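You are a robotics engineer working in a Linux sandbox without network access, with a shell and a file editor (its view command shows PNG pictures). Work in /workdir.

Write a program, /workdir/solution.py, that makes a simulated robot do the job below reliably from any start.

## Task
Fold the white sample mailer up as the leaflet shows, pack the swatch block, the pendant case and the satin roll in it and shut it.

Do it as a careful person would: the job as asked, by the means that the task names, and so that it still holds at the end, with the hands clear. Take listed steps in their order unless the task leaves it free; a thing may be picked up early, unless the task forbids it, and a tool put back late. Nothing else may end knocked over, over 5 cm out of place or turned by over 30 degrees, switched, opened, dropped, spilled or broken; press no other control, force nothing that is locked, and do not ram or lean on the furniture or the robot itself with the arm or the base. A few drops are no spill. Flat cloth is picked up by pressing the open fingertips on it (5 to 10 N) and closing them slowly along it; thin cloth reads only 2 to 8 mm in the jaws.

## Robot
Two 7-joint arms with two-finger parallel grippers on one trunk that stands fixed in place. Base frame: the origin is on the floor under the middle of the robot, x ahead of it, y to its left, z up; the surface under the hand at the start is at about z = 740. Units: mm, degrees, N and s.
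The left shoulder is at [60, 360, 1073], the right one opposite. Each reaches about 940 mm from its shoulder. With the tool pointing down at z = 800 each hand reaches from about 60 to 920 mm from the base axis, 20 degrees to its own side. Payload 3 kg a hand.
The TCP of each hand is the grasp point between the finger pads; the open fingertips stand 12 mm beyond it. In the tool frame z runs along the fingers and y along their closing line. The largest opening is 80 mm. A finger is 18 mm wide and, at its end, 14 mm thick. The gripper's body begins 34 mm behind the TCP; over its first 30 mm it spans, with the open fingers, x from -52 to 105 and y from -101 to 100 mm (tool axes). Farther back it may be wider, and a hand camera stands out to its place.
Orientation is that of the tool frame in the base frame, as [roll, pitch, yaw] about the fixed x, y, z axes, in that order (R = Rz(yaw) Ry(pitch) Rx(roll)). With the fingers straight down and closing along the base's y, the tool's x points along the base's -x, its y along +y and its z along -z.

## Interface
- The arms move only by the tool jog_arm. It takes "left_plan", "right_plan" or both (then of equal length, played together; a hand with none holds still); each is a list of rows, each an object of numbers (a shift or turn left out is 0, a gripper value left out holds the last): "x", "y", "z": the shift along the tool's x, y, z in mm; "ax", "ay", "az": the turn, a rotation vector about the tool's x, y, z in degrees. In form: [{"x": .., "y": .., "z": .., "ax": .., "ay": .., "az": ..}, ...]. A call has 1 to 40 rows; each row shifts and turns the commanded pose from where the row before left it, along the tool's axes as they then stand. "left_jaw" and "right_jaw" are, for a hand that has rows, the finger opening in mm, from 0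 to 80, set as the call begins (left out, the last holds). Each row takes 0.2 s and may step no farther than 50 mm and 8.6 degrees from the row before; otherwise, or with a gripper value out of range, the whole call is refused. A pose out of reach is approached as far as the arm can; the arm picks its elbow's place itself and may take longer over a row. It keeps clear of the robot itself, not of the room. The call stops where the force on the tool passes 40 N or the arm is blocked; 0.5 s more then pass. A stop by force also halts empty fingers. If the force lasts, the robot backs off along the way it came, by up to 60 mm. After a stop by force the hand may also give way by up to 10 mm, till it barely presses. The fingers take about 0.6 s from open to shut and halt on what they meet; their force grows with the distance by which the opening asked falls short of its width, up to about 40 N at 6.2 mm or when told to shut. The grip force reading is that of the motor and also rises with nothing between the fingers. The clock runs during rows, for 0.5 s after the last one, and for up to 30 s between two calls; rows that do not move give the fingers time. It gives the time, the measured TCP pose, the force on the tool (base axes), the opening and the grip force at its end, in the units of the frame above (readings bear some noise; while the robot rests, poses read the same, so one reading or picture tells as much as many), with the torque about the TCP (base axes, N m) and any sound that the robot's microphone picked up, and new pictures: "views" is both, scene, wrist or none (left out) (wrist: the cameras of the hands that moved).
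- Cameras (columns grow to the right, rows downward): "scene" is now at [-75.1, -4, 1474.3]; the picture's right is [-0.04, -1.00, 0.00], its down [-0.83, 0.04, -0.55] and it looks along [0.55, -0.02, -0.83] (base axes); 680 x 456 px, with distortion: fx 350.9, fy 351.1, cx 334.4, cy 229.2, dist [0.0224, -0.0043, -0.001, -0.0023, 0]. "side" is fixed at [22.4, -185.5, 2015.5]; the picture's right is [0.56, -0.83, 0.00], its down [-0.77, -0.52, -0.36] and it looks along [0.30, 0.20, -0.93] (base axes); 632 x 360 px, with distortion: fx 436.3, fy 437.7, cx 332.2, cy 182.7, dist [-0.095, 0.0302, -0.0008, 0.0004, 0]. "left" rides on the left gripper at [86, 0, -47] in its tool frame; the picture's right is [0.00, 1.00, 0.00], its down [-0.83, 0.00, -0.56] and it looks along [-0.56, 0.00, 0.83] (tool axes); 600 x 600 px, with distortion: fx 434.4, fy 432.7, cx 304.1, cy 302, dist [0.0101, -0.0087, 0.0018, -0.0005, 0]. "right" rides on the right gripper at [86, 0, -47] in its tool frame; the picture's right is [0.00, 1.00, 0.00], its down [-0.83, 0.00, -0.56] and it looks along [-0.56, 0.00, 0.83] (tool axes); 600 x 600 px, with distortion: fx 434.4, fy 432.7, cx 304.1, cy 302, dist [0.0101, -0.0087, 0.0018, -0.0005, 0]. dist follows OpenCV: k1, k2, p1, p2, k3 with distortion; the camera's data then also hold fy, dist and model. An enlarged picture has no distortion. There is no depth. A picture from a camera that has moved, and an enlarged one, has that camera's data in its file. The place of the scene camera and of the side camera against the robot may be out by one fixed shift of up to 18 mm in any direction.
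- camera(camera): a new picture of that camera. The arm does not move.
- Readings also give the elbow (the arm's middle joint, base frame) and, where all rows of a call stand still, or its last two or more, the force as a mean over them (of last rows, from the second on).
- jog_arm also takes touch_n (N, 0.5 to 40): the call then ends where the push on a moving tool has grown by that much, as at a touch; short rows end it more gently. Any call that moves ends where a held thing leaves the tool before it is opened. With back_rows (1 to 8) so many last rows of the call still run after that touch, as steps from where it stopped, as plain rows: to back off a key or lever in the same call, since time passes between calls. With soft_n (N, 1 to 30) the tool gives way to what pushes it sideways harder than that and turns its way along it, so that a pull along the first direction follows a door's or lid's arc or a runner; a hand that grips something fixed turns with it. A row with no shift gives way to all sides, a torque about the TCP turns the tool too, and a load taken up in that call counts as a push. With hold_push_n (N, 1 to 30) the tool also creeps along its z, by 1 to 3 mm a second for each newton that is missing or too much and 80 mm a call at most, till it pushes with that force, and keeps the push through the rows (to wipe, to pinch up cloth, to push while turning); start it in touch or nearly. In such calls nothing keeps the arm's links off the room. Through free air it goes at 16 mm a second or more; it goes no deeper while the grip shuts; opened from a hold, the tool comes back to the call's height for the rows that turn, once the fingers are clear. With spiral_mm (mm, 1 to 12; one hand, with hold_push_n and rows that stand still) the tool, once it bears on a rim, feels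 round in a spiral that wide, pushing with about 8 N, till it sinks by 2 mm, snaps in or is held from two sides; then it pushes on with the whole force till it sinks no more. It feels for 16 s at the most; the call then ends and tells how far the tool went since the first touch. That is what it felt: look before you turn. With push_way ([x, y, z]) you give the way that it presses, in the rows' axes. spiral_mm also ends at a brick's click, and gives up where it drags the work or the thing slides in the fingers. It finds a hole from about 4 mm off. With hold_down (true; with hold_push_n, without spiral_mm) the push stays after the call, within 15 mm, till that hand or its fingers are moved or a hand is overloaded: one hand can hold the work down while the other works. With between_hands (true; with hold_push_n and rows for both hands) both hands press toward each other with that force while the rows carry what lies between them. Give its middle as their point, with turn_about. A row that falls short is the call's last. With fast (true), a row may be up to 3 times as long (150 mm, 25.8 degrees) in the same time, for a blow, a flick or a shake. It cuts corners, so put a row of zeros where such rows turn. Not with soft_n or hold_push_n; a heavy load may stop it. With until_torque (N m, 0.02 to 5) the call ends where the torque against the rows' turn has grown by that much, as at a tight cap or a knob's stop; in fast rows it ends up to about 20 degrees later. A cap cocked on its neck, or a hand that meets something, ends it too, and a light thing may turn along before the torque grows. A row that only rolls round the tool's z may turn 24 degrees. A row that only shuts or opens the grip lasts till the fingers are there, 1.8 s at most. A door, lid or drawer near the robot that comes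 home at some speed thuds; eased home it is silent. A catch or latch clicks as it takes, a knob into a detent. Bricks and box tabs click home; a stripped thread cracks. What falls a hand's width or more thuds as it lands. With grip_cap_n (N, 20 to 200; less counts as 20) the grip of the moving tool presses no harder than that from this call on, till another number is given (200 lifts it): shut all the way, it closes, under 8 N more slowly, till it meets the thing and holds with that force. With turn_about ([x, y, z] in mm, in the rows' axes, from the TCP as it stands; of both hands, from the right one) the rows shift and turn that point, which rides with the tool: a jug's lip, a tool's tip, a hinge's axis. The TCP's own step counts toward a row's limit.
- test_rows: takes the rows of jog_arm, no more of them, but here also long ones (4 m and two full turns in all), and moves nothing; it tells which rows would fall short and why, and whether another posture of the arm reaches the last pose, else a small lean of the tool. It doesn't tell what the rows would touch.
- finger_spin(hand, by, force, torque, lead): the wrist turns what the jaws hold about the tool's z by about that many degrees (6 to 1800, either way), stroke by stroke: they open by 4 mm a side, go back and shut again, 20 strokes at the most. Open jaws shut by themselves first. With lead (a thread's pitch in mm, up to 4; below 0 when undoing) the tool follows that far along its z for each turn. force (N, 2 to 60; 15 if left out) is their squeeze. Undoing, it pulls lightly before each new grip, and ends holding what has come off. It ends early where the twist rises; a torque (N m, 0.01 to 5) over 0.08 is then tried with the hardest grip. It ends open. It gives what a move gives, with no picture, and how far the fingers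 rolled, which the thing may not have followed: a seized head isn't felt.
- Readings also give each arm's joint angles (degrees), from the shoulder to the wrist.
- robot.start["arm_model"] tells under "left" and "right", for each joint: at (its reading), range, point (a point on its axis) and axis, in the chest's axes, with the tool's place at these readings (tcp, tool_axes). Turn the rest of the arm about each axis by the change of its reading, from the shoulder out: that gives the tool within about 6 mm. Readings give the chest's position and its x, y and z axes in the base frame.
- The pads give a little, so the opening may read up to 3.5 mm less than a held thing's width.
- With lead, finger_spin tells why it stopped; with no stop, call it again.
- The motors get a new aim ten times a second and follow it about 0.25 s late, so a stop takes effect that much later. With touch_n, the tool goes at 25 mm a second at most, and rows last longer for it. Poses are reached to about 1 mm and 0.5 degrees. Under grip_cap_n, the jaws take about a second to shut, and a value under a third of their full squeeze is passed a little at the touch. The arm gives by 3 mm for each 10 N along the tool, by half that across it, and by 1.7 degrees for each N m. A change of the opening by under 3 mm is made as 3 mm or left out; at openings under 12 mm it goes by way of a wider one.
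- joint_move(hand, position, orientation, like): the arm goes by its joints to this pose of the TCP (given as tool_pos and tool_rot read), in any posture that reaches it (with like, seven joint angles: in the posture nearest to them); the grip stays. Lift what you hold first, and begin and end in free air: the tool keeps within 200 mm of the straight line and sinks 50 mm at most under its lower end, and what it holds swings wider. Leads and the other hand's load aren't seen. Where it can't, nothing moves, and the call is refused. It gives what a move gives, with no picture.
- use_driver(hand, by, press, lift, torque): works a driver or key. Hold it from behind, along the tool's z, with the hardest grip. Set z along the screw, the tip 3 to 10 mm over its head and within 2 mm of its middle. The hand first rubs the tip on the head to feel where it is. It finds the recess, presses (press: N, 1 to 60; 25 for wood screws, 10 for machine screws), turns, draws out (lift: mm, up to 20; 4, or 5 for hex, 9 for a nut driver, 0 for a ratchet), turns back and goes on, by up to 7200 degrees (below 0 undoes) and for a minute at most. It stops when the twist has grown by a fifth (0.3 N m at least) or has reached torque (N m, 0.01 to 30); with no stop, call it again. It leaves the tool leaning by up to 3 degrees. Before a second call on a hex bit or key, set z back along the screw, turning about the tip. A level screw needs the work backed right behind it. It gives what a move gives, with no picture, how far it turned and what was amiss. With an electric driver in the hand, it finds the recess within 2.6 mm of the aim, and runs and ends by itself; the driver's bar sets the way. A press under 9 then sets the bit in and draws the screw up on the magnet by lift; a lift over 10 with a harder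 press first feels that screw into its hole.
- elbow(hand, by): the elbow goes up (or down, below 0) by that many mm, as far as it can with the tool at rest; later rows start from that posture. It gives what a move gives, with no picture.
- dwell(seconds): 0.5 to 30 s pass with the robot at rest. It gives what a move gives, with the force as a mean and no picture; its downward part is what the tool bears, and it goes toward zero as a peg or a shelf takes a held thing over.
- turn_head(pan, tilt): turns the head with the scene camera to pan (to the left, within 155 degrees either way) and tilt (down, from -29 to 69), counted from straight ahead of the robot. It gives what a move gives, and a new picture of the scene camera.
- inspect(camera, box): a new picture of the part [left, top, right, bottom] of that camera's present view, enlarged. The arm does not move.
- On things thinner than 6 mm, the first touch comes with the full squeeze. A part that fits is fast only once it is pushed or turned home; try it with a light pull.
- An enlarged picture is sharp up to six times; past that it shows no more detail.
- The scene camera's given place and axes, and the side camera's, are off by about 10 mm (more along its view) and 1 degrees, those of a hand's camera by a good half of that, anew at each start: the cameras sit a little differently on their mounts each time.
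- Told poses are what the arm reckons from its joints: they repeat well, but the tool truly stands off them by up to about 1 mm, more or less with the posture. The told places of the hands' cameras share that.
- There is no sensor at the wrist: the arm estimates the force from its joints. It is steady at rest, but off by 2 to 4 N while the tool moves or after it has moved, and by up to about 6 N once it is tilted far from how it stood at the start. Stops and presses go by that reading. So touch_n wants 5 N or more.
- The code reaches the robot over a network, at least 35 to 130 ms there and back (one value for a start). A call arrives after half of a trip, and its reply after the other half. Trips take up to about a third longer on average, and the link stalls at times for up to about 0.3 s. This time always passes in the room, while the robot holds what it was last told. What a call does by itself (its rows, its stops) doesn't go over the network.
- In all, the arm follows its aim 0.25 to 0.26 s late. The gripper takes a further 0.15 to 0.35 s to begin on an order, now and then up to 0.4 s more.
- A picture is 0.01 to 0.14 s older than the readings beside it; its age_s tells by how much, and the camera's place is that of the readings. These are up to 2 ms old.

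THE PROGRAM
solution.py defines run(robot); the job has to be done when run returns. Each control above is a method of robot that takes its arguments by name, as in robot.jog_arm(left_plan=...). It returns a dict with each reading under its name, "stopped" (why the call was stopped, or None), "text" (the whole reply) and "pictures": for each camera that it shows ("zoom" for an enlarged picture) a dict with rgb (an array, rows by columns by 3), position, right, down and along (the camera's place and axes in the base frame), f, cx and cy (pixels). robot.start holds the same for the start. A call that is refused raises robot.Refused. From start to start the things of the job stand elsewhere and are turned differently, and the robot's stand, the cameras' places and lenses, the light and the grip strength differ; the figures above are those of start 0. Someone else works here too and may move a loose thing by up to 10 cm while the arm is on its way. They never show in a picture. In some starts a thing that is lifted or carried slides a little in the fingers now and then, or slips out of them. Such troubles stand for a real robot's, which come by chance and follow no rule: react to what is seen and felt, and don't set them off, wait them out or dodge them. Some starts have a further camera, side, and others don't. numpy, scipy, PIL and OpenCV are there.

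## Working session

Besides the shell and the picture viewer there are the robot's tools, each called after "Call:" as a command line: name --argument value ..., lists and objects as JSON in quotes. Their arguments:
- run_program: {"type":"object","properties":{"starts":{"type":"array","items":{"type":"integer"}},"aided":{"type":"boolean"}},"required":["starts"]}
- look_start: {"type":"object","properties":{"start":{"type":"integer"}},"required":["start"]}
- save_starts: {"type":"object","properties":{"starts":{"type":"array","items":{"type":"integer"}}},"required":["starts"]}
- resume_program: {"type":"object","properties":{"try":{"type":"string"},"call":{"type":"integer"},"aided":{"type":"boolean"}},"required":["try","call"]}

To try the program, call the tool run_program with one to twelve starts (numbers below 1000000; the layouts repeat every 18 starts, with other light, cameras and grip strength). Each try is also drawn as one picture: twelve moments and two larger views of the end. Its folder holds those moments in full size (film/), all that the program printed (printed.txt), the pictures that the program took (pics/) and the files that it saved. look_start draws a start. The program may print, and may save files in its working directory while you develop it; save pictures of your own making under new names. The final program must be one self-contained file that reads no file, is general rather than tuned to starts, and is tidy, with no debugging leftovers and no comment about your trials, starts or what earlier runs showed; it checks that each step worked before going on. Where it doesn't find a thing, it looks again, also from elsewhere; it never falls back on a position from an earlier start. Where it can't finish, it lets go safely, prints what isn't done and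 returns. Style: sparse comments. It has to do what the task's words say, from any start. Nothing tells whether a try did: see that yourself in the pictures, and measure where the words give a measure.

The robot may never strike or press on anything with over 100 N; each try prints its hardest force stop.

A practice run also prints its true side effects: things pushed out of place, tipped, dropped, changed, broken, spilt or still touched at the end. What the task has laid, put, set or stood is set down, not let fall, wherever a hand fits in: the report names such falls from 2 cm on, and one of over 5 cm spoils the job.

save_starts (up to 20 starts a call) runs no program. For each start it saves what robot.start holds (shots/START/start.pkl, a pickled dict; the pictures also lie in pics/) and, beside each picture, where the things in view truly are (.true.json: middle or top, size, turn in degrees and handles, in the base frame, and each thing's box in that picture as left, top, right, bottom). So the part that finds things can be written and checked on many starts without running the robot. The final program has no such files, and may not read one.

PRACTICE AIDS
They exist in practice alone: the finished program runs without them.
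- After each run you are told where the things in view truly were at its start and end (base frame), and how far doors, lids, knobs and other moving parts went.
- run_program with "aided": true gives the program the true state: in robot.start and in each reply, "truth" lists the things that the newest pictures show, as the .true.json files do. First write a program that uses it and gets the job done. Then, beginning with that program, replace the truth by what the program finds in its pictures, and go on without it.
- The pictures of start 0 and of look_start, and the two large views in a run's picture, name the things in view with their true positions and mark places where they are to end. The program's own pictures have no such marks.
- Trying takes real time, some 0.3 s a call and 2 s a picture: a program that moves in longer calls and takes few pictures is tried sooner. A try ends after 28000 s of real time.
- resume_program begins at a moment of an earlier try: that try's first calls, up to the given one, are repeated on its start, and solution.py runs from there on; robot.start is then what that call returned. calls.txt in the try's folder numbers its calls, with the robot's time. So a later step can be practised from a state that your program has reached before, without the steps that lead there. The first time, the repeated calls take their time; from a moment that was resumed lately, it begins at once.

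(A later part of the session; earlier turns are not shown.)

```bash
cd /workdir/fin; cat b_arm.py c_see.py
```

```text
# ---------------------------------------------------------------- the arms' shape

def hand_boxes(gap):
    """Boxes that enclose a hand, as corners in the tool frame; the fingers come first."""
    spans = []
    for s in (1, -1):
        spans += [((-10, 10), (s * gap / 2, s * (gap / 2 + 16)), (-8, 12)),
                  ((-11, 11), (s * gap / 2, s * (gap / 2 + 26)), (-35, -8))]
    spans += [((-28, 28), (-101, 101), (-110, -34)), ((74, 109), (-17, 17), (-83, -46)),
              ((28, 80), (-10, 10), (-90, -66)), ((-52, -28), (-20, 20), (-82, -43))]
    return [np.array([(x, y, z) for x in xs for y in ys for z in zs], float) for xs, ys, zs in spans]


def clearance(pose, gap, points):
    local = (points - pose[0]) @ pose[1]
    return min(np.linalg.norm(local - np.clip(local, box.min(0), box.max(0)), axis=1).min()
               for box in hand_boxes(gap))


class Arm:
    def __init__(self, hand, model, chest, chest_axes):
        chest, C = np.array(chest), np.array(chest_axes)
        self.hand = hand
        self.zero = np.radians(model['at'])
        self.limits = np.radians(model['range'])
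        self.points = np.array(model['point']) @ C + chest
        self.axes = unit(np.array(model['axis']) @ C)
        self.tcp = np.array(model['tcp']) @ C + chest
        self.tool = Rotation.from_matrix((np.array(model['tool_axes']) @ C).T).as_matrix()
        self.shoulder = self.points[1]

    def forward(self, q):
        R, t, points, joint_axes = np.eye(3), np.zeros(3), [], []
        for point, axis, angle in zip(self.points, self.axes, np.degrees(q - self.zero)):
            points.append(R @ point + t)
            joint_axes.append(R @ axis)
            step = turn(axis, angle)
            R, t = R @ step, R @ (point - step @ point) + t
        return R @ self.tcp + t, R @ self.tool, np.array(points), np.array(joint_axes)

    def solve(self, pose, q, rounds=40):
        """Joint angles near q for the pose, and by how much they miss it."""
        low, high = self.limits.T
        for k in range(rounds):
            p, R, points, joint_axes = self.forward(q)
            error = np.r_[(pose[0] - p) / 300, Rotation.from_matrix(pose[1] @ R.T).as_rotvec()]
            J = np.vstack([np.cross(joint_axes, p - points).T / 300, joint_axes.T])
            inverse = J.T @ np.linalg.inv(J @ J.T + 1e-4 * np.eye(6))
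            step = inverse @ error
            if k < rounds - 6:
                comfort = -2 * ((2 * q - low - high) / (high - low)) ** 7
                comfort[2] -= q[2] / 2
                step += .15 * (np.eye(7) - inverse @ J) @ comfort
            size = np.abs(step).max()
            q = np.clip(q + step * min(1, .35 / max(size, 1e-9)), low, high)
            if size < 1e-3:
                break
        return q, 300 * np.linalg.norm(error[:3]) + 5 * np.degrees(np.linalg.norm(error[3:]))

    def posture(self, poses):
        """The best posture to begin these poses in, and the least room it leaves at the joints' ends."""
        best = (-np.inf, None)
        for roll in (-45, 80, -170):
            q, first, room = np.radians([20, 10, 0, 125, 0, 50, roll]), None, np.inf
            for pose in poses:
                q, miss = self.solve(pose, q)
                first = q if first is None else first
                room = min(room, np.degrees(np.abs(q[:, None] - self.limits).min()) - miss)
                if room < best[0]:
                    break
            if room > best[0]:
                best = (room, first)
        return best

    def spheres(self, q):
        """Centres and radii of spheres that enclose the links."""
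        p, R, points, joint_axes = self.forward(q)
        elbow, wrist = points[3], points[5]
        ahead = joint_axes[4] * np.sign(joint_axes[4] @ (wrist - elbow))
        aside = joint_axes[5] * SIDE[self.hand]
        links = [(points[0], points[2], 70), (points[2], elbow, 70), (elbow, wrist - 220 * ahead, 70),
                 (wrist - 200 * ahead + 60 * aside, wrist + 82 * aside, 45), (wrist, wrist + 82 * aside, 55),
                 (wrist, p - 207 * R[:, 2], 52), (p - 130 * R[:, 2], p - 245 * R[:, 2], 50)]
        return (np.vstack([np.linspace(a, b, 10) for a, b, _ in links]),
                np.repeat([r for _, _, r in links], 10))


# ---------------------------------------------------------------- seeing

def read(image, pixels):
    """The image's values at these pixels; NaN outside it."""
    flat = np.nan_to_num(pixels, nan=-9).reshape(-1, 2).astype(np.float32)
    block = np.pad(flat, ((0, -len(flat) % 1024), (0, 0))).reshape(-1, 1024, 2)
    values = cv2.remap(image, block, None, cv2.INTER_LINEAR, borderValue=np.nan)
    return values.ravel()[:len(flat)].reshape(pixels.shape[:-1])


class View:
    """A picture with its camera. The correction shifts and turns the camera in its own axes."""

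    def __init__(self, picture, correction=np.zeros(6)):
        self.told = np.array(picture['position'], float)
        self.told_axes = np.array([picture[k] for k in ('right', 'down', 'along')], float)
        self.focal = vec(picture['f'], picture.get('fy') or picture['f'])
        self.middle = vec(picture['cx'], picture['cy'])
        self.lens = np.array(picture['dist'] if picture.get('dist') is not None else np.zeros(5), float)
        self.rgb = cv2.GaussianBlur(np.asarray(picture['rgb'], np.float32), (0, 0), .7)
        self.hidden = np.zeros(self.rgb.shape[:2], np.uint8)
        self.correct(correction)

    def correct(self, correction):
        self.eye = self.told + correction[:3] @ self.told_axes
        self.axes = Rotation.from_rotvec(correction[3:], degrees=True).as_matrix() @ self.told_axes

    def project(self, points):
        x, y, z = np.moveaxis((points - self.eye) @ self.axes.T, -1, 0)
        z = np.where(z > 5, z, np.nan)
        x, y = x / z, y / z
        k1, k2, p1, p2, k3 = self.lens
        r = np.minimum(x * x + y * y, 1.6)
        gain = 1 + r * (k1 + r * (k2 + r * k3))
        return np.stack([x * gain + 2 * p1 * x * y + p2 * (r + 2 * x * x),
                         y * gain + 2 * p2 * x * y + p1 * (r + 2 * y * y)], -1) * self.focal + self.middle

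    def on_level(self, pixels, z):
        """Where the rays through these pixels meet the level z."""
        K = np.array([[self.focal[0], 0, self.middle[0]], [0, self.focal[1], self.middle[1]], [0, 0, 1]])
        flat = cv2.undistortPoints(np.array(pixels, float).reshape(-1, 1, 2), K, self.lens)[:, 0]
        rays = np.c_[flat, np.ones(len(flat))] @ self.axes
        return self.eye + rays * ((z - self.eye[2]) / np.minimum(rays[:, 2:], -1e-3))

    def hide_hull(self, points):
        pixels = self.project(points)
        pixels = np.clip(pixels[np.isfinite(pixels).all(1)], -4000, 4000).astype(np.int32)
        if len(pixels) > 2:
            hull = cv2.convexHull(pixels)
            cv2.fillConvexPoly(self.hidden, hull, 1)
            cv2.polylines(self.hidden, [hull], True, 1, 9)

    def hide_spheres(self, centres, radii):
        for centre, radius in zip(centres, radii):
            R = axes(centre - self.eye, self.axes[0] + .3 * self.axes[1])
            ring = np.arange(0, 360, 30)[:, None]
            self.hide_hull(centre + radius * (cos(ring) * R[:, 0] + sin(ring) * R[:, 1]))

    def masked(self, image):
        return np.where(self.hidden > 0, np.nan, image).astype(np.float32)

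    def channel(self, index):
        return self.masked(self.rgb[..., index])

    def not_table(self):
        """Near 0 on the green table and near 1 on white card, in light or shade."""
        red, green, blue = np.moveaxis(cv2.GaussianBlur(self.rgb, (0, 0), 1.2) + 4, -1, 0)
        tint = np.log(green / red)
        candidates = tint[(tint > .12) & (green > .85 * blue) & (self.hidden == 0)]
        table = np.median(candidates) if len(candidates) > 200 else .25
        return self.masked(np.clip((table - .05 - tint) / .13, 0, 1))


def best_placement(view, image, inside, outside, frame, reach, step, turns):
    """The shift and turn of the frame that make the image brightest inside and darkest outside."""
    grid = np.arange(-reach, reach + step / 2, step)
    shifts = np.array([(x, y, 0) for x in grid for y in grid])
    points = frame.local(np.stack([inside, outside]))
    best = (-np.inf, None, None)
    for yaw in frame.yaw + np.asarray(turns):
        placed = Frame(frame.centre, yaw).point(points)
        values = read(image, view.project(placed + shifts[:, None, None]))
        scores = np.nan_to_num(values[:, 0] - values[:, 1]).mean(1)
        if scores.max() > best[0]:
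            best = (scores.max(), frame.centre + shifts[scores.argmax()], yaw)
    return best


def find_edges(view, image, points, outward, window):
    """For each point: the picture's bright-to-dark step near it, its normal and its strength."""
    pixels = view.project(points)
    normals = unit(view.project(points + .5 * outward) - pixels)
    offsets = np.arange(-window - 1, window + 1.25, .5)
    lines = pixels[:, None] + offsets[:, None] * normals[:, None]
    sideways = (normals[:, ::-1] * (1, -1))[:, None]
    profile = sum(read(image, lines + k * sideways) for k in (-1.5, 0, 1.5)) / 3
    seen = np.isfinite(profile).all(1)
    profile = np.nan_to_num(profile)
    fall, offsets = profile[:, :-2] - profile[:, 2:], offsets[1:-1]
    peaks = (fall[:, 1:-1] >= fall[:, :-2]) & (fall[:, 1:-1] > fall[:, 2:])
    merit = np.where(peaks, fall[:, 1:-1], 0) * np.exp(-.5 * (offsets[1:-1] / window) ** 2)
    k, rows = merit.argmax(1) + 1, np.arange(len(points))
    before, top, after = fall[rows, k - 1], fall[rows, k], fall[rows, k + 1]
    offset = offsets[k] + .25 * (before - after) / np.minimum(before - 2 * top + after, -1e-6)
    strength = np.clip((top / (profile[rows, k + 1] + 10) - .03) / .07, 0, 1) * (merit.max(1) > 0)
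    strength = np.where(seen, strength, np.nan)
    return pixels + np.clip(offset, -window, window)[:, None] * normals, normals, strength


def settle(misses, start, spread, weights, values, scale):
    """A robust least-squares step for values that are expected within spread of start."""
    for _ in range(2):
        miss = misses(values)
        J = np.column_stack([(misses(values + .02 * d) - miss) / .02 for d in np.eye(len(values))])
        w = weights / (1 + (miss / scale) ** 2) ** 2
        prior = 1 / np.square(spread)
        values = values - np.linalg.solve(J.T @ (w[:, None] * J) + np.diag(prior),
                                          J.T @ (w * miss) + prior * (values - start))
    return values


def visible_edges(view, mailer, panels=None):
    """Edge samples that should show as a step from white card to something darker."""
    walled_in = [NAMES.index(f'{side} {ear}') for side in HANDS for ear in ('front ear', 'back ear')
                 if mailer.folds[side + ' roof'] > 60]
    index = np.flatnonzero(np.isin(EDGE_PANEL, panels or range(len(NAMES))) & ~np.isin(EDGE_PANEL, walled_in))
    panel, flat = EDGE_PANEL[index], EDGE_POINT[index].copy()
    R = mailer.panels()[0][panel]
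    to_eye = unit(view.eye - mailer.place(panel, flat))
    facing = dot(R[:, :, 2], to_eye)
    flat[:, 2] += 1.5 * np.sign(facing)
    points = mailer.place(panel, flat)
    normal = np.einsum('nij,nj->ni', R, EDGE_NORMAL[index])
    outward = unit(np.cross(np.cross(R[:, :, 2], normal), to_eye))
    outward *= np.sign(dot(outward, normal))[:, None]
    inner = mailer.first_hit(view.eye, points - 1.5 * outward, panel)
    outer = mailer.first_hit(view.eye, points + 3.5 * outward, panel)
    against_table = np.isinf(outer) & ~EDGE_SLOT[index] & (panel_at(flat[:, :2] + 3.5 * EDGE_NORMAL[index, :2]) != panel)
    dark_cut = EDGE_CUT[index] & (dot(normal, to_eye) > .55) & (outer > 1.02)
    slot = EDGE_SLOT[index] & (outer > .995)
    keep = (np.abs(facing) > .12) & (inner > .995) & (against_table | dark_cut | slot)
    return panel[keep], flat[keep], points[keep], outward[keep], against_table[keep]


def match_edges(view, mailer, window, panels=None):
    """Pairs edge samples with edges in the picture; gives their misses as a function, and weights."""
    panel, flat, points, outward, _ = visible_edges(view, mailer, panels)
    found, normals, strength = find_edges(view, view.channel(0), points, outward, window)
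    keep = np.nan_to_num(strength) > 0
    panel, flat, found, normals = panel[keep], flat[keep], found[keep], normals[keep]
    return (lambda m: dot(view.project(m.place(panel, flat)) - found, normals)), strength[keep]


def support(view, mailer, panels=None, window=2.0):
    """How many of the edge samples in view the picture bears out, and how many are in view."""
    _, _, points, outward, _ = visible_edges(view, mailer, panels)
    if not len(points):
        return 0.0, 0
    found, normals, strength = find_edges(view, view.channel(0), points, outward, window)
    off = np.abs(dot(found - view.project(points), normals))
    return np.nansum(strength * (1 - .5 * (off / window) ** 2)), int(np.isfinite(strength).sum())


def quality(view, mailer):
    good, count = support(view, mailer)
    return good / max(count, 60)


def search_mailer(view, mailer, reach, step, turns, panels=None):
    _, _, points, outward, against_table = visible_edges(view, mailer, panels)
    points, outward = points[against_table], outward[against_table]
    if len(points) < 10:
        return mailer
    every = max(1, len(points) // 120)
    points, outward = points[::every], outward[::every] * max(4, .8 * step)
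    return mailer.moved(*best_placement(view, view.not_table(), points - outward, points + outward,
                                        mailer, reach, step, turns)[1:])


def merit(view, mailer, panels=None, window=2.0):
    good, count = support(view, mailer, panels, window)
    return good - .35 * count


def scan_fold(view, mailer, name, limits, known):
    """The mailer with each of the three angles of a crease that the known panels bear out best."""
    panels = [i for i in carried_by(name) if i in known]
    angles = np.arange(limits[0], limits[1] + .1, 1.0 if name in ('back', 'lid') else 2.5)
    scores = np.array([merit(view, mailer.folded({name: angle}), panels, 3.0) for angle in angles])
    scores -= .02 * np.abs(angles - mailer.folds[name])
    peaks = [k for k in np.argsort(-scores) if scores[k] >= scores[max(0, k - 3):k + 4].max()]
    return [mailer.folded({name: angles[k]}) for k in peaks[:3]]


def refine_mailer(view, mailer, free, windows, panels=None):
    def build(values):
        return Mailer(values[:2], values[2], mailer.folds | dict(zip(free, values[3:])))

    start = values = vec(*mailer.centre[:2], mailer.yaw, *[mailer.folds[name] for name in free])
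    for window in windows:
        misses, weights = match_edges(view, build(values), window, panels)
        if len(weights) < 15:
            break
        values = settle(lambda v: misses(build(v)), start, [10, 10, 4] + [1.5] * len(free), weights, values, window / 2)
    return build(values)


def fit_mailer(view, guess, unknown, loose=(), reach=30, turn_reach=6):
    """Fits the mailer's place, the unknown creases (name -> range) and the loose ones (known roughly)."""
    mailer, steady = guess, panels_without(unknown)
    if reach > 30:
        mailer = search_mailer(view, mailer, reach, 8, np.arange(-turn_reach, turn_reach + 1, 4), steady)
    mailer = search_mailer(view, mailer, min(reach, 30), 4, range(-6, 7, 2), steady)
    mailer = refine_mailer(view, mailer, [name for name in loose if NAMES.index(name) in steady], (7, 4, 2.5), steady)
    # One line of search trusts the guesses for the creases yet to come; the others do without them.
    others, pending = [mailer] * (len(unknown) > 1), list(unknown)
    while pending:
        name = pending.pop(0)
        known = panels_without(pending)
        mailer = scan_fold(view, mailer, name, unknown[name], range(len(NAMES)))[0]
        others = [fit for other in others for fit in scan_fold(view, other, name, unknown[name], known)]
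        others = sorted(others, key=lambda fit: -merit(view, fit, known, 3.0))[:3]
    fits = [refine_mailer(view, fit, [*unknown, *loose], (6, 4, 2.5, 2)) for fit in (mailer, *others)]
    best = max(fits, key=lambda fit: merit(view, fit))
    return best, quality(view, best)


def calibrate(views, blank):
    """Fits the flat blank's place and both hand cameras' mounting errors to (hand, view) pairs."""
    def apply(values):
        for (hand, view), arm_error in zip(views, values[15:].reshape(-1, 6)):
            view.correct((values[3:9] if hand == 'left' else values[9:15]) + arm_error)
        return blank.moved(values[:2], values[2])

    def misses(values):
        mailer = apply(values)
        return np.concatenate([miss(mailer) for miss, _ in matches])

    spread = [20, 20, 5] + 2 * [4, 4, 4, .5, .5, .5] + len(views) * [.5, .5, .5, .07, .07, .07]
    start = values = np.r_[blank.centre[:2], blank.yaw, np.zeros(len(spread) - 3)]
    for window in (16, 10, 6, 4, 2.5, 2):
        matches = [match_edges(view, apply(values), window) for _, view in views]
        values = settle(misses, start, spread, np.concatenate([w for _, w in matches]), values, window / 2)
    return apply(values), {'left': values[3:9], 'right': values[9:15]}


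def align(view, seen, blank):
    """The correction that makes a camera see the blank where it is known to lie."""
    def misses(values):
        view.correct(values)
        return (view.project(blank.place(EDGE_PANEL, EDGE_POINT)) - pixels).ravel()

    pixels = view.project(seen.place(EDGE_PANEL, EDGE_POINT))
    start = values = np.zeros(6)
    for _ in range(2):
        values = settle(misses, start, [10, 10, 10, 1, 1, 1], np.full(pixels.size, .05), values, 50)
    return values
```

```bash
cd /workdir/fin; cat d_item.py e_rig.py g_pack.py
```

```text
class Sample:
    """A thing to pack: its size, the pale marking on its top, and its place in the mailer."""
    HEIGHT = 18

    def __init__(self, name, size, marking, symmetry, berth, lean=0):
        self.name, self.size, self.symmetry, self.berth, self.lean = name, size, symmetry, berth, lean
        self.width, self.grip_depth = size[1], 10 if lean else 12
        self.marking, self.outward = self.contour(*marking)
        self.rim = self.contour(size[0] / 2, size[1] / 2)[0]

    def contour(self, a, b):
        if self.symmetry:
            points, normals = along_outline(rectangle(-a, a, -b, b), 4, 3)
        else:
            ring = np.arange(0, 360, 12)
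            normals = np.c_[cos(ring), sin(ring)]
            points = a * normals
        return [np.c_[xy, np.zeros(len(xy))] for xy in (points, normals)]

    def rim_at(self, spot):
        return spot.point(self.rim + (spot.top - TABLE) * W)

    def colour(self, view):
        red, green, blue = np.moveaxis(np.log(cv2.GaussianBlur(view.rgb, (0, 0), 1) + 6), -1, 0)
        if self.name == 'pendant case':
            return (blue - red > .36) & (blue - green > .2)
        if self.name == 'satin roll':
            return (red - green > .22) & (blue - green > -.02)
        tint = 2 * green - red - blue
        table = tint[(tint > .15) & (view.hidden == 0)]
        return tint > (np.median(table) if len(table) > 20000 else .28) + .17


SAMPLES = [Sample('swatch block', (85, 45), (37.25, 18.2), 180, (-44, 3)),
           Sample('pendant case', (52, 52), (22.6, 21.05), 90, (42, -26.5)),
           Sample('satin roll', (52, 52), (11.75, 11.75), 0, (42, 33), lean=12)]


class Spot(Frame):
    """Where a sample lies; its length runs along u. Sure if its marking was made out."""

    def __init__(self, centre, yaw, top, sure):
        super().__init__(centre, yaw)
        self.top, self.sure = top, sure


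def spot_by_colour(view, sample, top):
    """The patch of the sample's colour that best matches its size, on or near the table's work area."""
    mask = (sample.colour(view) & (view.hidden == 0)).astype(np.uint8)
    mask = cv2.morphologyEx(mask, cv2.MORPH_CLOSE, np.ones((5, 5), np.uint8))
    mask = cv2.morphologyEx(mask, cv2.MORPH_OPEN, np.ones((3, 3), np.uint8))
    best = (1.5, None)
    for contour in cv2.findContours(mask, cv2.RETR_EXTERNAL, cv2.CHAIN_APPROX_SIMPLE)[0]:
        if cv2.contourArea(contour) < 30:
            continue
        outline = view.on_level(contour[:, 0], top)[:, :2].astype(np.float32)
        centre, (a, b), yaw = cv2.minAreaRect(outline)
        error = np.abs(np.log(vec(max(a, b), min(a, b)) / sample.size + 1e-3)).sum()
        error += 1 - cv2.contourArea(outline) / (a * b + 1e-3)
        if error < best[0] and 120 < centre[0] < 900 and abs(centre[1]) < 650:
            best = (error, Spot(centre, yaw if a > b else yaw + 90, top, False))
    return best[1]


def fit_marking(view, sample, start):
    """Fits x, y, yaw and height of a sample's top to its marking; also gives the share that matches."""
    def marking(values):
        return Frame(values[:2], values[2]).point(sample.marking + (values[3] - TABLE) * W)

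    image, values = view.channel(0 if sample.symmetry else 1), start
    zoom = max(1, 200 / np.linalg.norm(marking(start).mean(0) - view.eye))
    for window in zoom * vec(5, 4, 3):
        outward = sample.outward @ turn(W, values[2]).T
        found, normals, strength = find_edges(view, image, marking(values), outward, window)
        if sample.symmetry:
            inner, _, inner_strength = find_edges(view, image, marking(values), -outward, window)
            found, strength = (found + inner) / 2, np.minimum(strength, inner_strength)
        keep = np.nan_to_num(strength) > .5
        if keep.mean() < .35:
            return values, 0
        values = settle(lambda v: dot(view.project(marking(v)) - found, normals)[keep], start, [5, 5, 3, 8],
                        strength[keep], values, window / 2)
    close = np.abs(dot(view.project(marking(values)) - found, normals)[keep]) < .7 * zoom
    return values, close.sum() / np.isfinite(strength).sum()


def spot_by_marking(view, sample, rough):
    """Sharpens a spot by the marking on the sample's top, whose size also tells its height."""
    image = view.channel(0 if sample.symmetry else 1)
    rough_pixel = view.project(rough.point((0, 0, rough.top - TABLE)))
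    inset = 0 if sample.symmetry else 1
    best = (.75, rough)
    for quarter in range(0, 180, sample.symmetry or 180):
        for top in rough.top + vec(0, -7, 7):
            frame = Frame(view.on_level(rough_pixel, top)[0], rough.yaw + quarter)
            line = sample.marking + (top - TABLE) * W - inset * sample.outward
            _, centre, yaw = best_placement(view, image, frame.point(line), frame.point(line + 2 * sample.outward),
                                            frame, 12, 1, range(-9, 10, 3) if sample.symmetry else [0])
            values, share = fit_marking(view, sample, vec(*centre[:2], yaw, top))
            if share > best[0]:
                best = (share, Spot(values[:2], values[2], values[3], True))
    return best[1]


def carton_bounds(view, blank):
    """Points round the space that the brown carton at the back of the table may take up."""
    colour = np.log(cv2.GaussianBlur(view.rgb, (0, 0), 1.5) + 6)
    on_blank = view.project(blank.point([(u, v, 3) for u in range(-90, 91, 15) for v in range(-60, 241, 30)]))
    white = [np.nanmedian(read(view.masked(colour[..., k]), on_blank)) for k in range(3)]
    red, green, blue = np.moveaxis(colour - white, -1, 0)
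    mask = (red - green > .07) & (2 * green - red - blue > .02) & (red - blue > .3) & (view.hidden == 0)
    mask = cv2.morphologyEx(mask.astype(np.uint8), cv2.MORPH_OPEN, np.ones((5, 5), np.uint8))
    points = [np.full((1, 3), 9999.0)]
    for contour in cv2.findContours(mask, cv2.RETR_EXTERNAL, cv2.CHAIN_APPROX_SIMPLE)[0]:
        outline = view.on_level(contour[:, 0], TABLE)[:, :2].astype(np.float32)
        if cv2.contourArea(contour) > 500 and outline[:, 0].min() > 400 and np.abs(outline[:, 1]).min() < 500:
            foot = along_outline(cv2.convexHull(outline)[:, 0], 12, 0)[0]
            points += [np.c_[foot, np.full(len(foot), TABLE + w)] for w in range(10, 240, 25)]
    return np.vstack(points)


# ---------------------------------------------------------------- moving

def rotation_between(a, b):
    return Rotation.from_matrix(a[1].T @ b[1]).as_rotvec(degrees=True)


def row_between(a, b):
    values = np.r_[(b[0] - a[0]) @ a[1], rotation_between(a, b)].round(4)
    return dict(zip(('x', 'y', 'z', 'ax', 'ay', 'az'), values.tolist()))


def between(a, b, share):
    return (a[0] + share * (b[0] - a[0]),
            a[1] @ Rotation.from_rotvec(share * rotation_between(a, b), degrees=True).as_matrix())


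def subdivide(paths, step, twist):
    """Cuts equally long lists of poses into short rows that keep in time with each other."""
    tracks = [[] for _ in paths]
    for legs in zip(*[zip(path, path[1:]) for path in paths]):
        size = max(max(math.dist(a[0], b[0]) / step, np.linalg.norm(rotation_between(a, b)) / twist) for a, b in legs)
        count = max(1, math.ceil(size - 1e-6))
        for track, (a, b) in zip(tracks, legs):
            track += [between(a, b, k / count) for k in range(1, count + 1)]
    return tracks


class Hand:
    """One arm. A pose is the position and the orientation matrix of its TCP."""

    def __init__(self, rig, name):
        self.rig, self.name, self.side = rig, name, SIDE[name]
        self.arm = Arm(name, rig.now['arm_model'][name], rig.now['chest position'], rig.now['chest axes'])
        self.home = vec(380, 560 if name == 'left' else -380, SAFE + 60), down(180)
        self.aim = self.pose

    @property
    def pose(self):
        return (vec(*self.rig.now[self.name + '_tool_pos']),
                Rotation.from_euler('xyz', self.rig.now[self.name + '_tool_rot'], degrees=True).as_matrix())

    @property
    def gap(self):
        return self.rig.now[self.name + '_finger_gap']

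    def tip(self, frame, tool_point=TIP):
        p, R = self.pose
        return frame.local(p + R @ tool_point)

    def reaches(self, *poses):
        return self.arm.posture(poses)[0] > 4

    def go(self, *poses, **options):
        return self.rig.move({self: poses}, **options)

    def slide(self, shift, rows, **options):
        p, R = self.aim
        return self.go(*[(p + shift * k / rows, R) for k in range(1, rows + 1)], **options)

    def stay(self, rows, **options):
        return self.go(*[self.aim] * rows, **options)

    def jaws(self, gap, cap=200):
        """Sets the opening and waits till the fingers rest."""
        self.stay(4, jaw=gap, grip_cap_n=cap)
        before = gap
        for _ in range(4):
            if abs(self.gap - before) < .7:
                break
            before = self.gap
            self.stay(1)
        return self.gap

    def feel(self, pose):
        """Lowers the hand onto a hard surface near the pose; tells how much higher that lies."""
        self.go(raised(pose, 7))
        for depth in (3, 6, 9):
            self.go(raised(pose, -depth), step=3)
            height = self.pose[0][2] - pose[0][2]
            if height + depth > 1.6:
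                return height
        raise Trouble('nothing is under the fingertip')

    def keep_pressing(self, force, way, rows=7):
        self.stay(rows, hold_push_n=force, hold_down=True, push_way=(unit(way) @ self.aim[1]).tolist())

    def pin(self, pose, force, drag=np.zeros(3)):
        """Pins the card to the table, and keeps pressing while the other hand works."""
        self.go(raised(pose, 10))
        self.go(raised(pose, 2), step=4)
        self.keep_pressing(force, drag - W - .33 * unit((pose[0] - self.arm.shoulder) * (1, 1, 0)))

    def lift(self, by, step=15):
        self.aim = self.pose
        self.go(raised(self.aim, by), step=step)

    def travel(self, pose, then=()):
        """Goes to the pose from above, in a posture that also suits the poses to come."""
        if self.aim[0][2] < SAFE - 5:
            self.go(raised(self.aim, SAFE - self.aim[0][2]), step=45, slack=60)
        high = raised(pose, max(0, SAFE - pose[0][2]))
        roomy = vec(450, -250 * self.side, high[0][2]), high[1]
        for share in (0, .25, .5, .75):
            via = between(high, roomy, share)
            if self.swing_to(via, self.arm.posture([via, pose, *then])[1]):
                if math.dist(self.aim[0], pose[0]) > 1:
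                    self.go(high, pose, step=45)
                return
        raise Trouble(f'the {self.name} arm finds no way')

    def swing_to(self, pose, posture):
        angles = Rotation.from_matrix(pose[1]).as_euler('xyz', degrees=True)
        try:
            stop = self.rig.call('joint_move', hand=self.name, position=pose[0].tolist(),
                                 orientation=angles.tolist(), like=np.degrees(posture).tolist())['stopped']
        except Trouble:
            return False
        self.aim = pose if not stop and math.dist(self.pose[0], pose[0]) < 4 else self.pose
        if stop:
            raise Trouble(stop)
        return True

    def park(self):
        if math.dist(self.aim[0], self.home[0]) > 10:
            self.travel(self.home)

    def view_from(self, frame, target, bearing=None, tilt=15, distance=430, swing=0):
        """A picture of the target from about that bearing, or from nearer to the arm's own side."""
        own = frame.bearing(self.arm.shoulder)
        wanted = own if bearing is None else bearing
        for share, flatter, scale in ((0, 0, 1), (0, 10, 1), (.3, 10, .95), (.5, 15, .9), (.5, -10, 1), (1, 20, .85)):
            heading, slope = wanted + share * wrap(own - wanted), tilt + flatter
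            level = vec(cos(heading), sin(heading), 0)
            S = turn(level, swing * (1 - share))
            eye = target + scale * distance * S @ (sin(slope) * level + cos(slope) * W)
            pose = frame.pose(eye, S @ leaning(heading, slope - 27), CAMERA)
            if self.reaches(pose, raised(pose, max(0, SAFE - pose[0][2]))):
                break
        self.travel(pose)
        return self.rig.view(self.name)


class Rig:
    """The robot, its newest readings, and the corrections found for its cameras."""

    def __init__(self, robot):
        self.robot, self.now, self.clicks = robot, robot.start, 0
        self.left, self.right = self.hands = [Hand(self, name) for name in HANDS]
        self.corrections = {}

    def call(self, name, **arguments):
        try:
            reply = getattr(self.robot, name)(**arguments)
        except self.robot.Refused as refusal:
            raise Trouble(f'{name} was refused: {refusal}') from None
        if 'left_tool_pos' in reply:
            self.now = reply
        self.clicks += str(reply.get('heard')).count('click')
        return reply

    def move(self, paths, step=30, twist=7, jaw=None, carrying=False, slack=15, **options):
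        """Takes hands together along their lists of poses. True if a touch ended the move."""
        tracks = subdivide([[hand.aim, *path] for hand, path in paths.items()], step, twist)
        pressing, done = 'hold_push_n' in options, 0
        while done < len(tracks[0]):
            for hand, track in zip(paths, tracks):
                poses = [hand.aim] + track[done:done + 40]
                options[hand.name + '_plan'] = [row_between(a, b) for a, b in zip(poses, poses[1:])]
                if jaw is not None:
                    options[hand.name + '_jaw'] = float(jaw)
            stop = self.call('jog_arm', **options)['stopped']
            short = 0
            for hand, track in zip(paths, tracks):
                goal = track[done:done + 40][-1]
                miss = math.dist(hand.pose[0], goal[0])
                hand.aim, short = hand.pose if stop or pressing or miss > 8 else goal, max(short, miss)
            if not stop:
                if short > slack and not pressing:
                    raise Trouble('a place is out of reach')
                done += 40
            elif 'as much as was asked' in stop:
                return True
            elif 'held thing left' in stop and not carrying:
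                done += int(re.search(r'row (\d+)', stop)[1]) - 1
            else:
                raise Trouble(stop)
        return False

    def park(self):
        for hand in self.hands:
            hand.park()

    def view(self, camera):
        """A new picture, with the robot's own parts masked."""
        picture = self.call('camera', camera=camera)['pictures'][camera]
        view = View(picture, self.corrections.get(camera, np.zeros(6)))
        for hand in self.hands:
            (p, R), boxes = hand.pose, hand_boxes(hand.gap)
            for box in boxes[:4] if hand.name == camera else boxes:
                view.hide_hull(p + box @ R.T)
            if hand.name != camera:
                view.hide_spheres(*hand.arm.spheres(np.radians(self.now[hand.name + '_joint angles'])))
        return view


# ---------------------------------------------------------------- packing

FLOOR = 3
OVER_WALL = 76


def grasp_pose(sample, spot, heading):
    """The heading is the base-frame direction of the hand's camera; it snaps to the sample's sides."""
    relative = heading - spot.yaw
    if sample.symmetry:
        relative -= wrap(relative, sample.symmetry)
    return spot.pose((0, 0, spot.top - TABLE - sample.grip_depth), leaning(relative, sample.lean))


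def berth_poser(sample, box):
    return box.poser(leaning(-90, sample.lean))


def way_to_berth(sample, grasp, box):
    """Low over the table to a place beside the box, then over the wall, clear of the open lid."""
    at = berth_poser(sample, box)
    u, v, _ = box.local(grasp[0])
    height = box.local(grasp[0] + grasp[1] @ TIP)[2]
    if u > 200:
        low = raised(grasp, 42 - height)
        gate = at(np.clip(u, 250, 330), -45, 42)
        way = [low, (gate[0], grasp[1]), gate, at(190, -40, OVER_WALL)]
    else:
        way = [raised(grasp, 42 - height), raised(grasp, OVER_WALL - height)]
    u, v = sample.berth
    return way + [at(u, min(v, -10) - 10, OVER_WALL), at(u, v - 5, 70), at(u, v, 45)]


def pick(hand, sample, grasp):
    hand.jaws(sample.width + 16)
    hand.go(raised(grasp, 25), step=45)
    if hand.go(grasp, step=4, touch_n=10):
        raise Trouble(f'something is in the way of taking the {sample.name}')
    if abs(hand.jaws(0, cap=20) - sample.width + 1) > 4:
        raise Trouble(f'the {sample.name} is not between the fingers')


def set_down(hand, sample, box):
    """Lowers the sample by touch; if it meets another first, tries a little farther along."""
    at, u = berth_poser(sample, box), sample.berth[0]
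    resting = FLOOR + Sample.HEIGHT - sample.grip_depth
    for shift in (0, 6, -6):
        v = sample.berth[1] + shift * np.sign(sample.berth[1])
        hand.go(at(u, v, resting + 24), carrying=True)
        hand.go(at(u, v, resting - 4), step=2, touch_n=7, carrying=True)
        if hand.tip(box)[2] < resting + 10:
            hand.jaws(sample.width + 8)
            hand.go(at(u, v, 45), at(u, v - 10, 75), at(u, min(v, 0) - 25, 130))
            return
        hand.lift(10)
    raise Trouble(f'there is no room for the {sample.name}')


def put_back(hand, sample, grasp, way):
    """Takes a sample that is still in the fingers back to where it came from."""
    hand.aim = hand.pose
    if abs(hand.gap - sample.width + 1) < 5:
        nearest = min(range(len(way)), key=lambda k: math.dist(way[k][0], hand.aim[0]))
        hand.go(*way[nearest::-1], raised(grasp, 12), carrying=True)
        hand.go(raised(grasp, -4), step=2, touch_n=7, carrying=True)


def lies_packed(sample, spot, box):
    """Flat on the floor, and clear of where the wings and the tuck flap come down."""
    u, v, w = box.local(sample.rim_at(spot)).T
    return np.abs(u).max() < 86 and -56 < v.min() and v.max() < 66 and w[0] < FLOOR + Sample.HEIGHT + 9
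```

```bash
cd /workdir/fin; cat f_fold.py
```

```text
# ---------------------------------------------------------------- folding the walls

def pin_for_front(left, right, box):
    """The right hand goes down first, as it has to pass under the left arm."""
    at = box.poser(down(0, 0, 1), (0, -14, 12))
    hold = box.pose((-25, 15, 3), leaning(-90, -35), (-6, 0, 12))
    right.jaws(0)
    right.travel(at(100, -150, 150), [at(40, -130, 0), at(40, -30, 10)])
    right.go(at(40, -135, 30 if box.folds['front'] < 20 else 70))
    left.jaws(80)
    left.travel(raised(hold, 200), [hold])
    left.pin(hold, 25, drag=box.R @ vec(0, -.3, 0))


def fold_front(left, right, box):
    """Scoops the front wall off the table and bends it well past upright, as it springs back."""
    u, nail = 40, (0, -14, 12)
    at = box.poser(down(0, 0, 1), nail)

    def arc(angle, radius, lean):
        return box.pose((u, -71.5 - radius * cos(angle), floor + radius * sin(angle)),
                        down(0, np.clip((angle - 45) * .3, 0, 12), lean), nail)

    floor = .4 + (right.feel(at(u, -117, 3)) if box.folds['front'] < 20 else 2)
    right.go(at(u, -117, floor + 7), at(u, -129, floor + 7), at(u, -129, floor))
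    right.go(at(u, -120, floor), step=3)
    radius = -75.5 - right.tip(box, nail)[1]
    right.go(arc(0, radius, 1), step=3)
    right.go(*[arc(a, radius, 1) for a in range(4, 46, 4)])
    right.go(*[arc(a, 52 - a / 10, (45 - a) / 4) for a in range(50, 91, 8)],
             *[arc(a, 43.5, -12) for a in range(98, 131, 8)])
    left.lift(30)
    left.go(box.pose((-100, 150, 200), leaning(-90, -35), (-6, 0, 12)), step=45)
    right.go(box.pose((u, -39, 10), down(0, 12, -8), nail), step=2, touch_n=14)
    _, v, w = right.tip(box, nail)
    reached = math.degrees(math.atan2(w - floor, -71.5 - v))
    right.go(*[arc(a, 43.5, -10) for a in np.arange(reached - 4, 66, -6)], arc(66, 80, -10))


def pin_for_back(right, box):
    at = box.poser(leaning(-90, 25), (6, 0, 12))
    right.jaws(0)
    right.travel(at(-20, -44, 123), [at(-20, -44, 3)])
    right.go(at(-20, -25, 80), at(-20, -32, 20))
    right.pin(at(-20, -44, 3), 22, drag=box.R @ vec(0, .2, 0))


def fold_back(left, right, box):
    """Lifts the lid and the back wall as one, then bends the wall past upright by itself."""
    scoop = box.poser(down(180, 0, -1), (0, -14, 12))
    edge, floor = (-9, 0, 12), 0

    def at(v, w, lean):
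        return box.pose((0, v, floor + w), leaning(90, lean), edge)

    def arc(angle, radius, lean, under=0):
        return at(71.5 + radius * cos(angle) - under * sin(lean), radius * sin(angle) - under * cos(lean), lean)

    def swing(angle, radius):
        return scoop(0, 71.5 + radius * cos(angle), floor + radius * sin(angle))

    left.jaws(0)
    left.travel(scoop(0, 318, 150), [scoop(0, 318, 0), arc(70, 120, 50), arc(88, 43, 42), arc(138, 43, 10)])
    left.go(scoop(0, 300, 30))
    floor = .4 + left.feel(scoop(0, 300, 3))
    left.go(scoop(0, 300, floor + 7), scoop(0, 316, floor + 7), scoop(0, 316, floor))
    left.go(swing(0, 236), step=3)
    # A first lift leaves the lid off the table, so that the fingers can get under it.
    left.go(*[swing(a, 236 - .16 * a) for a in range(2, 31, 2)])
    left.go(*[swing(a, 239 - .26 * a) for a in range(28, 9, -3)])
    left.go(scoop(0, 314, floor + 40), step=3)
    left.go(scoop(0, 330, 45), at(335, 40, 18), at(325, 8, 18))
    left.go(arc(6, 236, 18, 17), step=8)
    left.go(*[arc(a, 236 - .12 * a, min(58, 6 + 2 * a), 17) for a in range(8, 31, 2)])
    left.go(arc(40, 213, 66), arc(50, 211, 70), arc(60, 208, 74), arc(71, 205, 76), step=12)
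    left.go(arc(70, 165, 76), arc(69, 120, 64), arc(70, 80, 55), step=10)
    left.go(at(106, 74, 40), at(113, 68, 25), at(112, 45, 25), step=10)
    left.go(at(108, 31, 25), at(95, 35, 34), arc(68, 42, 37), arc(80, 42, 39), arc(95, 42, 36), arc(110, 42, 30),
            arc(118, 41.5, 25), arc(124, 39.5, 22), step=8)
    left.go(*[arc(a, 40, 22 - .4 * (a - 124)) for a in range(126, 150, 2)], touch_n=10)
    _, v, w = left.tip(box, edge)
    reached = math.degrees(math.atan2(w - floor, v - 71.5))
    left.go(*[arc(a, 41, min(42, 14 + .6 * (140 - a))) for a in np.arange(reached - 4, 68, -4)],
            at(150, 50, 42), at(220, 150, 20))
    away = box.poser(leaning(-90, 25), (6, 0, 12))
    right.lift(14)
    right.go(away(-20, -32, 20), away(-20, -25, 80), away(-20, -60, 120))


# ---------------------------------------------------------------- ears and sides

def on_ear(side, end, wall, angle, along, behind):
    """A point behind an ear of the front (end -1) or back (end 1) wall, at mid height."""
    inward = along * sin(angle) - behind * cos(angle)
    return vec(side * (104.7 + along * cos(angle) + behind * sin(angle)),
               end * (71.5 + 30 * cos(wall) - inward * sin(wall)), 1.5 + 30 * sin(wall) + inward * cos(wall))


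def back_ear_path(side, box):
    """Ways to get behind the ear, to sweep it round and to leave it, with one of the open fingers."""
    wall, finger, corner = box.folds['back'], (0, side * 54, 12), (-9, side * 54, 12)

    def early(angle):
        lean = np.interp(angle, (0, 45, 90), (25, 18, 12))
        R = mirrored(side, -angle, lean * cos(angle) + angle / 18, -lean * sin(angle))
        return box.pose(on_ear(side, 1, wall, angle, 56, 2), R, finger)

    def late(angle, shift=0):
        R = mirrored(side, -90, 5, -np.interp(angle, (90, 150), (12, 18)))
        return box.pose(on_ear(side, 1, wall, angle, 50, 1.5) + shift, R, corner)

    start = on_ear(side, 1, wall, 0, 56, 16)
    return ([box.pose(start + (side * u, 0, w), mirrored(side, 0, 25), finger) for u, w in ((30, 40), (30, 0), (0, 0))],
            [early(a) for a in range(0, 91, 15)] + [late(a) for a in np.linspace(100, 172, 8)],
            [late(a) for a in (*np.linspace(164, 80, 12), 62)] + [late(62, vec(side * 15, 0, 55))])


def front_ear_path(side, box):
    wall = box.folds['front']
    R = mirrored(side, -90, 5, np.clip((90 - wall) * .45, 0, 8))

    def arc(angle, slack=0, shift=0):
        behind = 9 * abs(cos(angle)) + 7 * abs(sin(angle)) + 1.5 + slack
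        point = on_ear(side, -1, wall, angle, np.interp(angle, (130, 170), (50, 46)), behind)
        return box.pose(point + shift, R, (0, side * 47, 12))

    return ([arc(0, 16, vec(side * u, 0, w)) for u, w in ((20, 60), (20, 0), (0, 0))],
            [arc(a) for a in np.linspace(0, 172, 15)],
            [arc(a) for a in (*np.linspace(164, 80, 12), 66)] + [arc(66, 0, vec(side * 15, 0, 55))])


def fold_ears(hand, paths):
    hand.jaws(80)
    approach, sweep, _ = paths[0]
    hand.travel(raised(approach[0], 60), approach + sweep[::2])
    for approach, sweep, retreat in paths:
        hand.go(*approach)
        hand.go(*sweep, step=10)
        hand.go(*retreat, step=8)


def pin_side(hand, box):
    at = box.poser(mirrored(hand.side, -90, 8))
    hand.jaws(0)
    hand.travel(at(hand.side * 150, 0, 130), [at(hand.side * 135, 0, 3)])
    hand.go(at(hand.side * 135, 0, 80))
    hand.pin(at(hand.side * 135, 0, 3), 20)


def unpin_side(hand, box):
    hand.lift(14)
    hand.go(box.pose((hand.side * 190, 0, 110), mirrored(hand.side, -90, 8)))


def pin_ears(left, box):
    """Presses both left ears down, which holds the front and back walls upright."""
    at = box.poser(down(180, 0, 3))
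    left.jaws(80)
    left.travel(at(-170, 0, 130), [at(-94, 0, 48)])
    left.go(at(-106, 5, 95), at(-106, 12, 70))
    left.go(at(-106, 12, 52), step=2, touch_n=5)
    left.slide(box.R @ vec(0, -16, 0), 8, hold_push_n=12)
    for gap in range(73, 37, -7):
        left.slide(box.R @ vec(2, .5, 0), 5, jaw=gap, hold_push_n=22)
    left.stay(5, hold_push_n=22, hold_down=True)


def unpin_ears(left, box):
    at = box.poser(down(180))
    left.lift(12)
    left.go(at(-100, -5, 70), at(-110, -30, 90), at(-190, -30, 120))


def roll_side(hand, box):
    """Scoops a side up and rolls it over the ears, ending astride it. Gives the table's felt height."""
    side, floor = hand.side, 0
    v = 0 if side > 0 else 8

    def at(u, w, lean=-1, across=14):
        return box.pose((side * u, v, floor + w), mirrored(side, -90, lean), (0, side * across, 12))

    def arc(angle, radius, lean=-1, across=14, hinge=.4):
        return at(108 + radius * cos(angle), hinge + radius * sin(angle), lean, across)

    hand.jaws(0)
    hand.travel(at(200, 120), [at(228, 0), at(99, 13, 0, 5)])
    hand.go(at(200, 90), at(230, 30))
    floor = hand.feel(at(228, 0))
    hand.go(at(228, 7), at(226, 7), at(226, .4))
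    hand.go(at(217.5, .4), step=3)
    # A first lift leaves the edge off the table, so that the fingertip can get under it.
    hand.go(*[at(u, w) for u, w in ((216.8, 3), (215.5, 8), (213, 16), (208.5, 27), (203, 38))])
    hand.go(*[at(u, w) for u, w in ((206, 33), (209, 28), (212, 23), (215, 19), (218, 16), (221, 14), (226, 13), (226, .6))])
    hand.go(at(217, .6), *[arc(a, r) for a, r in ((3, 107.5), (8, 106), (15, 104), (22, 102.5), (30, 101.5), (38, 101))])
    hand.go(*[arc(a, 101) for a in range(44, 77, 8)])
    hand.stay(5, jaw=56)
    hand.go(*[arc(a, 101, .3 * (a - 76), 42) for a in (94, 100)])
    hand.go(*[arc(a, 50, 8, 42, 54.5) for a in range(118, 151, 8)])
    hand.go(*[arc(a, 50, 10, 42, 54.5) for a in range(158, 183, 8)])
    hand.go(at(74, 43, 10, 28), step=5)
    for gap, u, w, lean in ((44, 75, 34, 7), (35, 77, 22, 3), (28, 83, 16, 1), (22, 87.8, 17, 0), (18, 91.8, 18.5, 0),
                            (14, 95.8, 19.5, 0)):
        hand.go(*[at(u, w, lean, gap / 2)] * 3, jaw=gap)
    hand.go(*[at(100, 19.5, 0, 4.75)] * 6, jaw=6)
    if not 7.5 < hand.gap < 14:
        raise Trouble(f'the {hand.name} side is not rolled over its ears')
    return floor


def seat_side(hand, box, floor):
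    """Guides the tabs into their slots and presses the wall home with the palm. A pinch alone jams it."""
    astride, clicks = hand.pose, hand.rig.clicks
    for gap in (9.3, 8.6, 9.8, 6, 9):
        hand.stay(6, jaw=14)
        hand.go(astride, step=4)
        hand.stay(10, jaw=gap)
        hand.stay(8, hold_push_n=20)
        hand.stay(5, hold_push_n=28)
        hand.stay(8, jaw=15, hold_push_n=20)
        hand.stay(5, hold_push_n=28)
        if hand.rig.clicks > clicks + 1 or hand.tip(box)[2] - floor < 10.2:
            return
    raise Trouble(f'the tabs of the {hand.name} side do not go home')


def clamp_side(hand, box):
    """Takes the double wall near the front, out of the other hand's way, and holds the box by it."""
    def at(w):
        return box.pose((hand.side * 104.5, -52, w), mirrored(hand.side, -90))

    hand.jaws(30)
    hand.travel(at(70), [at(11)])
    if hand.go(at(14), step=5, touch_n=10):
        raise Trouble('something is in the way of taking the side wall')
    hand.go(at(11))
    hand.stay(3, hold_push_n=8)
    if not 7 < hand.jaws(0, cap=20) < 12:
        raise Trouble('the side wall is not between the fingers')
    hand.stay(5, hold_push_n=18, hold_down=True)


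def release_side(hand):
    hand.aim = hand.pose
    hand.jaws(30)
    hand.lift(90, step=45)


# ---------------------------------------------------------------- the lid

LID, TUCK = 139.2, 46.5


def lid_hinge(box):
    return vec(0, 71.5 + 52.8 * cos(box.folds['back']), 1.5 + 52.8 * sin(box.folds['back']))


def lid_lean(box):
    """The lid's lean from upright toward the front."""
    return box.folds['back'] + box.folds['lid'] - 90


def lid_axes(lean):
    """Along a panel that leans so far, and out of its inner face."""
    return vec(0, -sin(lean), cos(lean)), vec(0, -cos(lean), -sin(lean))


def fold_wings(rig, box):
    """Both hands work as mirror images, so that their pushes on the light box cancel."""
    along, inner = lid_axes(lid_lean(box))

    def pose(side, u, ahead, angle, up, tool_point):
        out = side * U * cos(angle) + inner * sin(angle)
        return box.pose(lid_hinge(box) + side * u * U + ahead * inner + up * along,
                        axes(-cos(28) * out - sin(28) * along, along), tool_point)

    def grip(side, angle, depth):
        return pose(side, 97.3 + depth * cos(angle), depth * sin(angle), angle, 100, TIP)

    def push(side, u, ahead, gap):
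        return pose(side, u, ahead - gap / 2, 0, 106, (9, 0, 12))

    def go(kind, *rows, **options):
        rig.move({hand: [kind(hand.side, *row) for row in rows] for hand in rig.hands}, **options)

    for hand in rig.hands[::-1]:
        s = hand.side
        hand.jaws(50)
        hand.travel(raised(grip(s, 0, 68), 40), [grip(s, 0, 22), grip(s, 55, 22), push(s, 72, 4, 6)])
    go(grip, (0, 68), (0, 22))
    go(grip, *[(0, 22)] * 8, jaw=0, grip_cap_n=20)
    if not all(1.5 < hand.gap < 5 for hand in rig.hands):
        raise Trouble('a wing is not between the fingers')
    go(grip, *[(a, 22) for a in range(5, 56, 5)])
    go(grip, *[(a, 22) for a in (50, 45, 40, 35, 30, 30, 30)])
    go(grip, *[(30, 22)] * 3, jaw=36)
    go(grip, (30, 62))
    # The front finger rolls the wing round, then the jaws press it flat on the lid.
    go(push, (152, 15, 36), (137, 15, 36))
    go(push, (132, 18, 36), (127, 24, 36), (120, 29.5, 36), (110, 33, 36), (99, 33.5, 36), (90, 32.5, 36), step=6)
    go(push, (90, 28, 30), (90, 28, 30), (82, 27.5, 30), jaw=30, step=4)
    go(push, (82, 20, 22), (82, 20, 22), (70, 19.5, 22), jaw=22, step=4)
    go(push, (70, 10, 12), (70, 10, 12), *[(70, 3, 5)] * 6, jaw=0, step=4)
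    go(push, *[(70, 10, 12)] * 4, jaw=12)
    go(push, (70, 20, 22), (70, 20, 22), (82, 20, 22), jaw=22, step=4)
    go(push, (82, 28, 30), (82, 28, 30), (90, 28, 30), (100, 28, 30), (112, 28, 30), jaw=30, step=3)
    go(push, (165, 28, 30))


def pin_box(right, box):
    at = box.poser(leaning(0, 42))
    right.jaws(0)
    right.travel(at(170, 0, 150), [at(110.5, 0, 55)])
    right.go(at(110.5, 0, 65))
    right.go(at(110.5, 0, 48), step=2, touch_n=6)
    right.keep_pressing(20, box.R @ vec(-.05, 0, -1), rows=5)
    if abs(right.tip(box)[2] - 53) > 7:
        raise Trouble('the side wall is not under the fingertips')


def unpin_box(right, box):
    right.lift(14)
    right.go(box.pose((170, 0, 130), leaning(0, 42)))


def on_lid(box, lean, along=LID):
    return lid_hinge(box) + 35 * U + along * lid_axes(lean)[0]


def bend_tuck(left, box):
    """Takes the tuck flap, stands the lid upright by it, and starts the flap's crease."""
    lean, bend = lid_lean(box), box.folds['tuck']

    def grip(lean, bend, depth=18):
        along = lid_axes(lean + bend)[0]
        return box.pose(on_lid(box, lean) + depth * along, axes(-along, -U))

    def sweep(start, end):
        count = int(np.abs(np.subtract(end, start)).max() / 4) + 2
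        left.go(*[grip(*row) for row in np.linspace(start, end, count)])

    left.jaws(60)
    left.travel(grip(lean, bend, 110), [grip(lean, bend), grip(15, 0), grip(-4, 55)])
    left.go(grip(lean, bend, 80), grip(lean, bend))
    if not 1.5 < left.jaws(0, cap=20) < 5:
        raise Trouble('the tuck flap is not between the fingers')
    beyond = -.8 * lean
    sweep((lean, bend), (beyond, bend))
    sweep((beyond, bend), (-4, bend))
    sweep((-4, bend), (-4, 55))
    sweep((-4, 55), (0, 27))
    left.jaws(46)
    left.go(grip(0, 27, 62))


def shut_lid(left, box):
    """Two fingers astride the tuck's crease keep it bent while the lid comes down."""
    gap = 46

    def on_end(lean, bend, above=0):
        along, inner = lid_axes(lean + bend)
        return box.pose(on_lid(box, lean) + TUCK * along - 1.5 * sin(bend) * inner + above * W,
                        down(180, 0, 15), (0, -gap / 2 - 7, 12))

    def astride(lean, bend, depth):
        along, inner = lid_axes(lean + bend)
        slant = math.degrees(math.asin((depth * sin(bend) + 1.5 - 1.5 * cos(bend)) / gap))
        return box.pose(on_lid(box, lean) + depth * along - 1.5 * inner,
                        down(180, 0, 90 - lean - slant), (0, -gap / 2, 12))

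    def on_top(lean, slant, above=0):
        return box.pose(on_lid(box, lean, 95) - (1.5 + above) * lid_axes(lean)[1],
                        down(180, 0, 90 - lean - slant), (0, gap / 2, 12))

    lean, bend = lid_lean(box), box.folds['tuck']
    way = [(17, 82, 38), (22, 90, 36), (28, 96, 33), (35, 102, 31), (42, 107, 28)]
    left.jaws(gap)
    if lean + bend < 70:
        left.travel(on_end(lean, bend, 40), [on_end(lean, bend), astride(*way[0]), on_top(90, 2)])
        left.go(on_end(lean, bend, 3))
        left.go(*[on_end(*row) for row in np.linspace((lean, bend), (max(12, lean + 3), 72), 5)], step=8)
    else:
        left.travel(raised(astride(lean, bend, 36), 50), [astride(lean, bend, 36), on_top(90, 2)])
        left.go(*[astride(*row) for row in np.linspace((lean, bend, 36), (lean + 4, max(bend, 90), 34), 4)], step=8)
    left.go(*[astride(*row) for row in way if row[0] > lean + 4] or [left.aim], step=8)
    for bend in (117, 125):
        left.go(astride(50, bend - 4, 27), astride(57, bend - 2, 26), astride(65, bend, 25), step=8)
        if not left.go(astride(71, bend, 24), astride(77, bend, 21), step=3, touch_n=10):
            break
        left.go(astride(65, bend, 25), astride(57, bend - 2, 26), step=8)
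    else:
        raise Trouble('the tuck flap does not get in behind the front wall')
    left.go(on_top(78, 20), on_top(79, 10), on_top(81, 2), step=5)
    left.go(on_top(86, 2), on_top(92, 2), step=4)
    left.go(on_top(90, 2), on_top(90, 2, 30), on_top(90, 2, 100))
```

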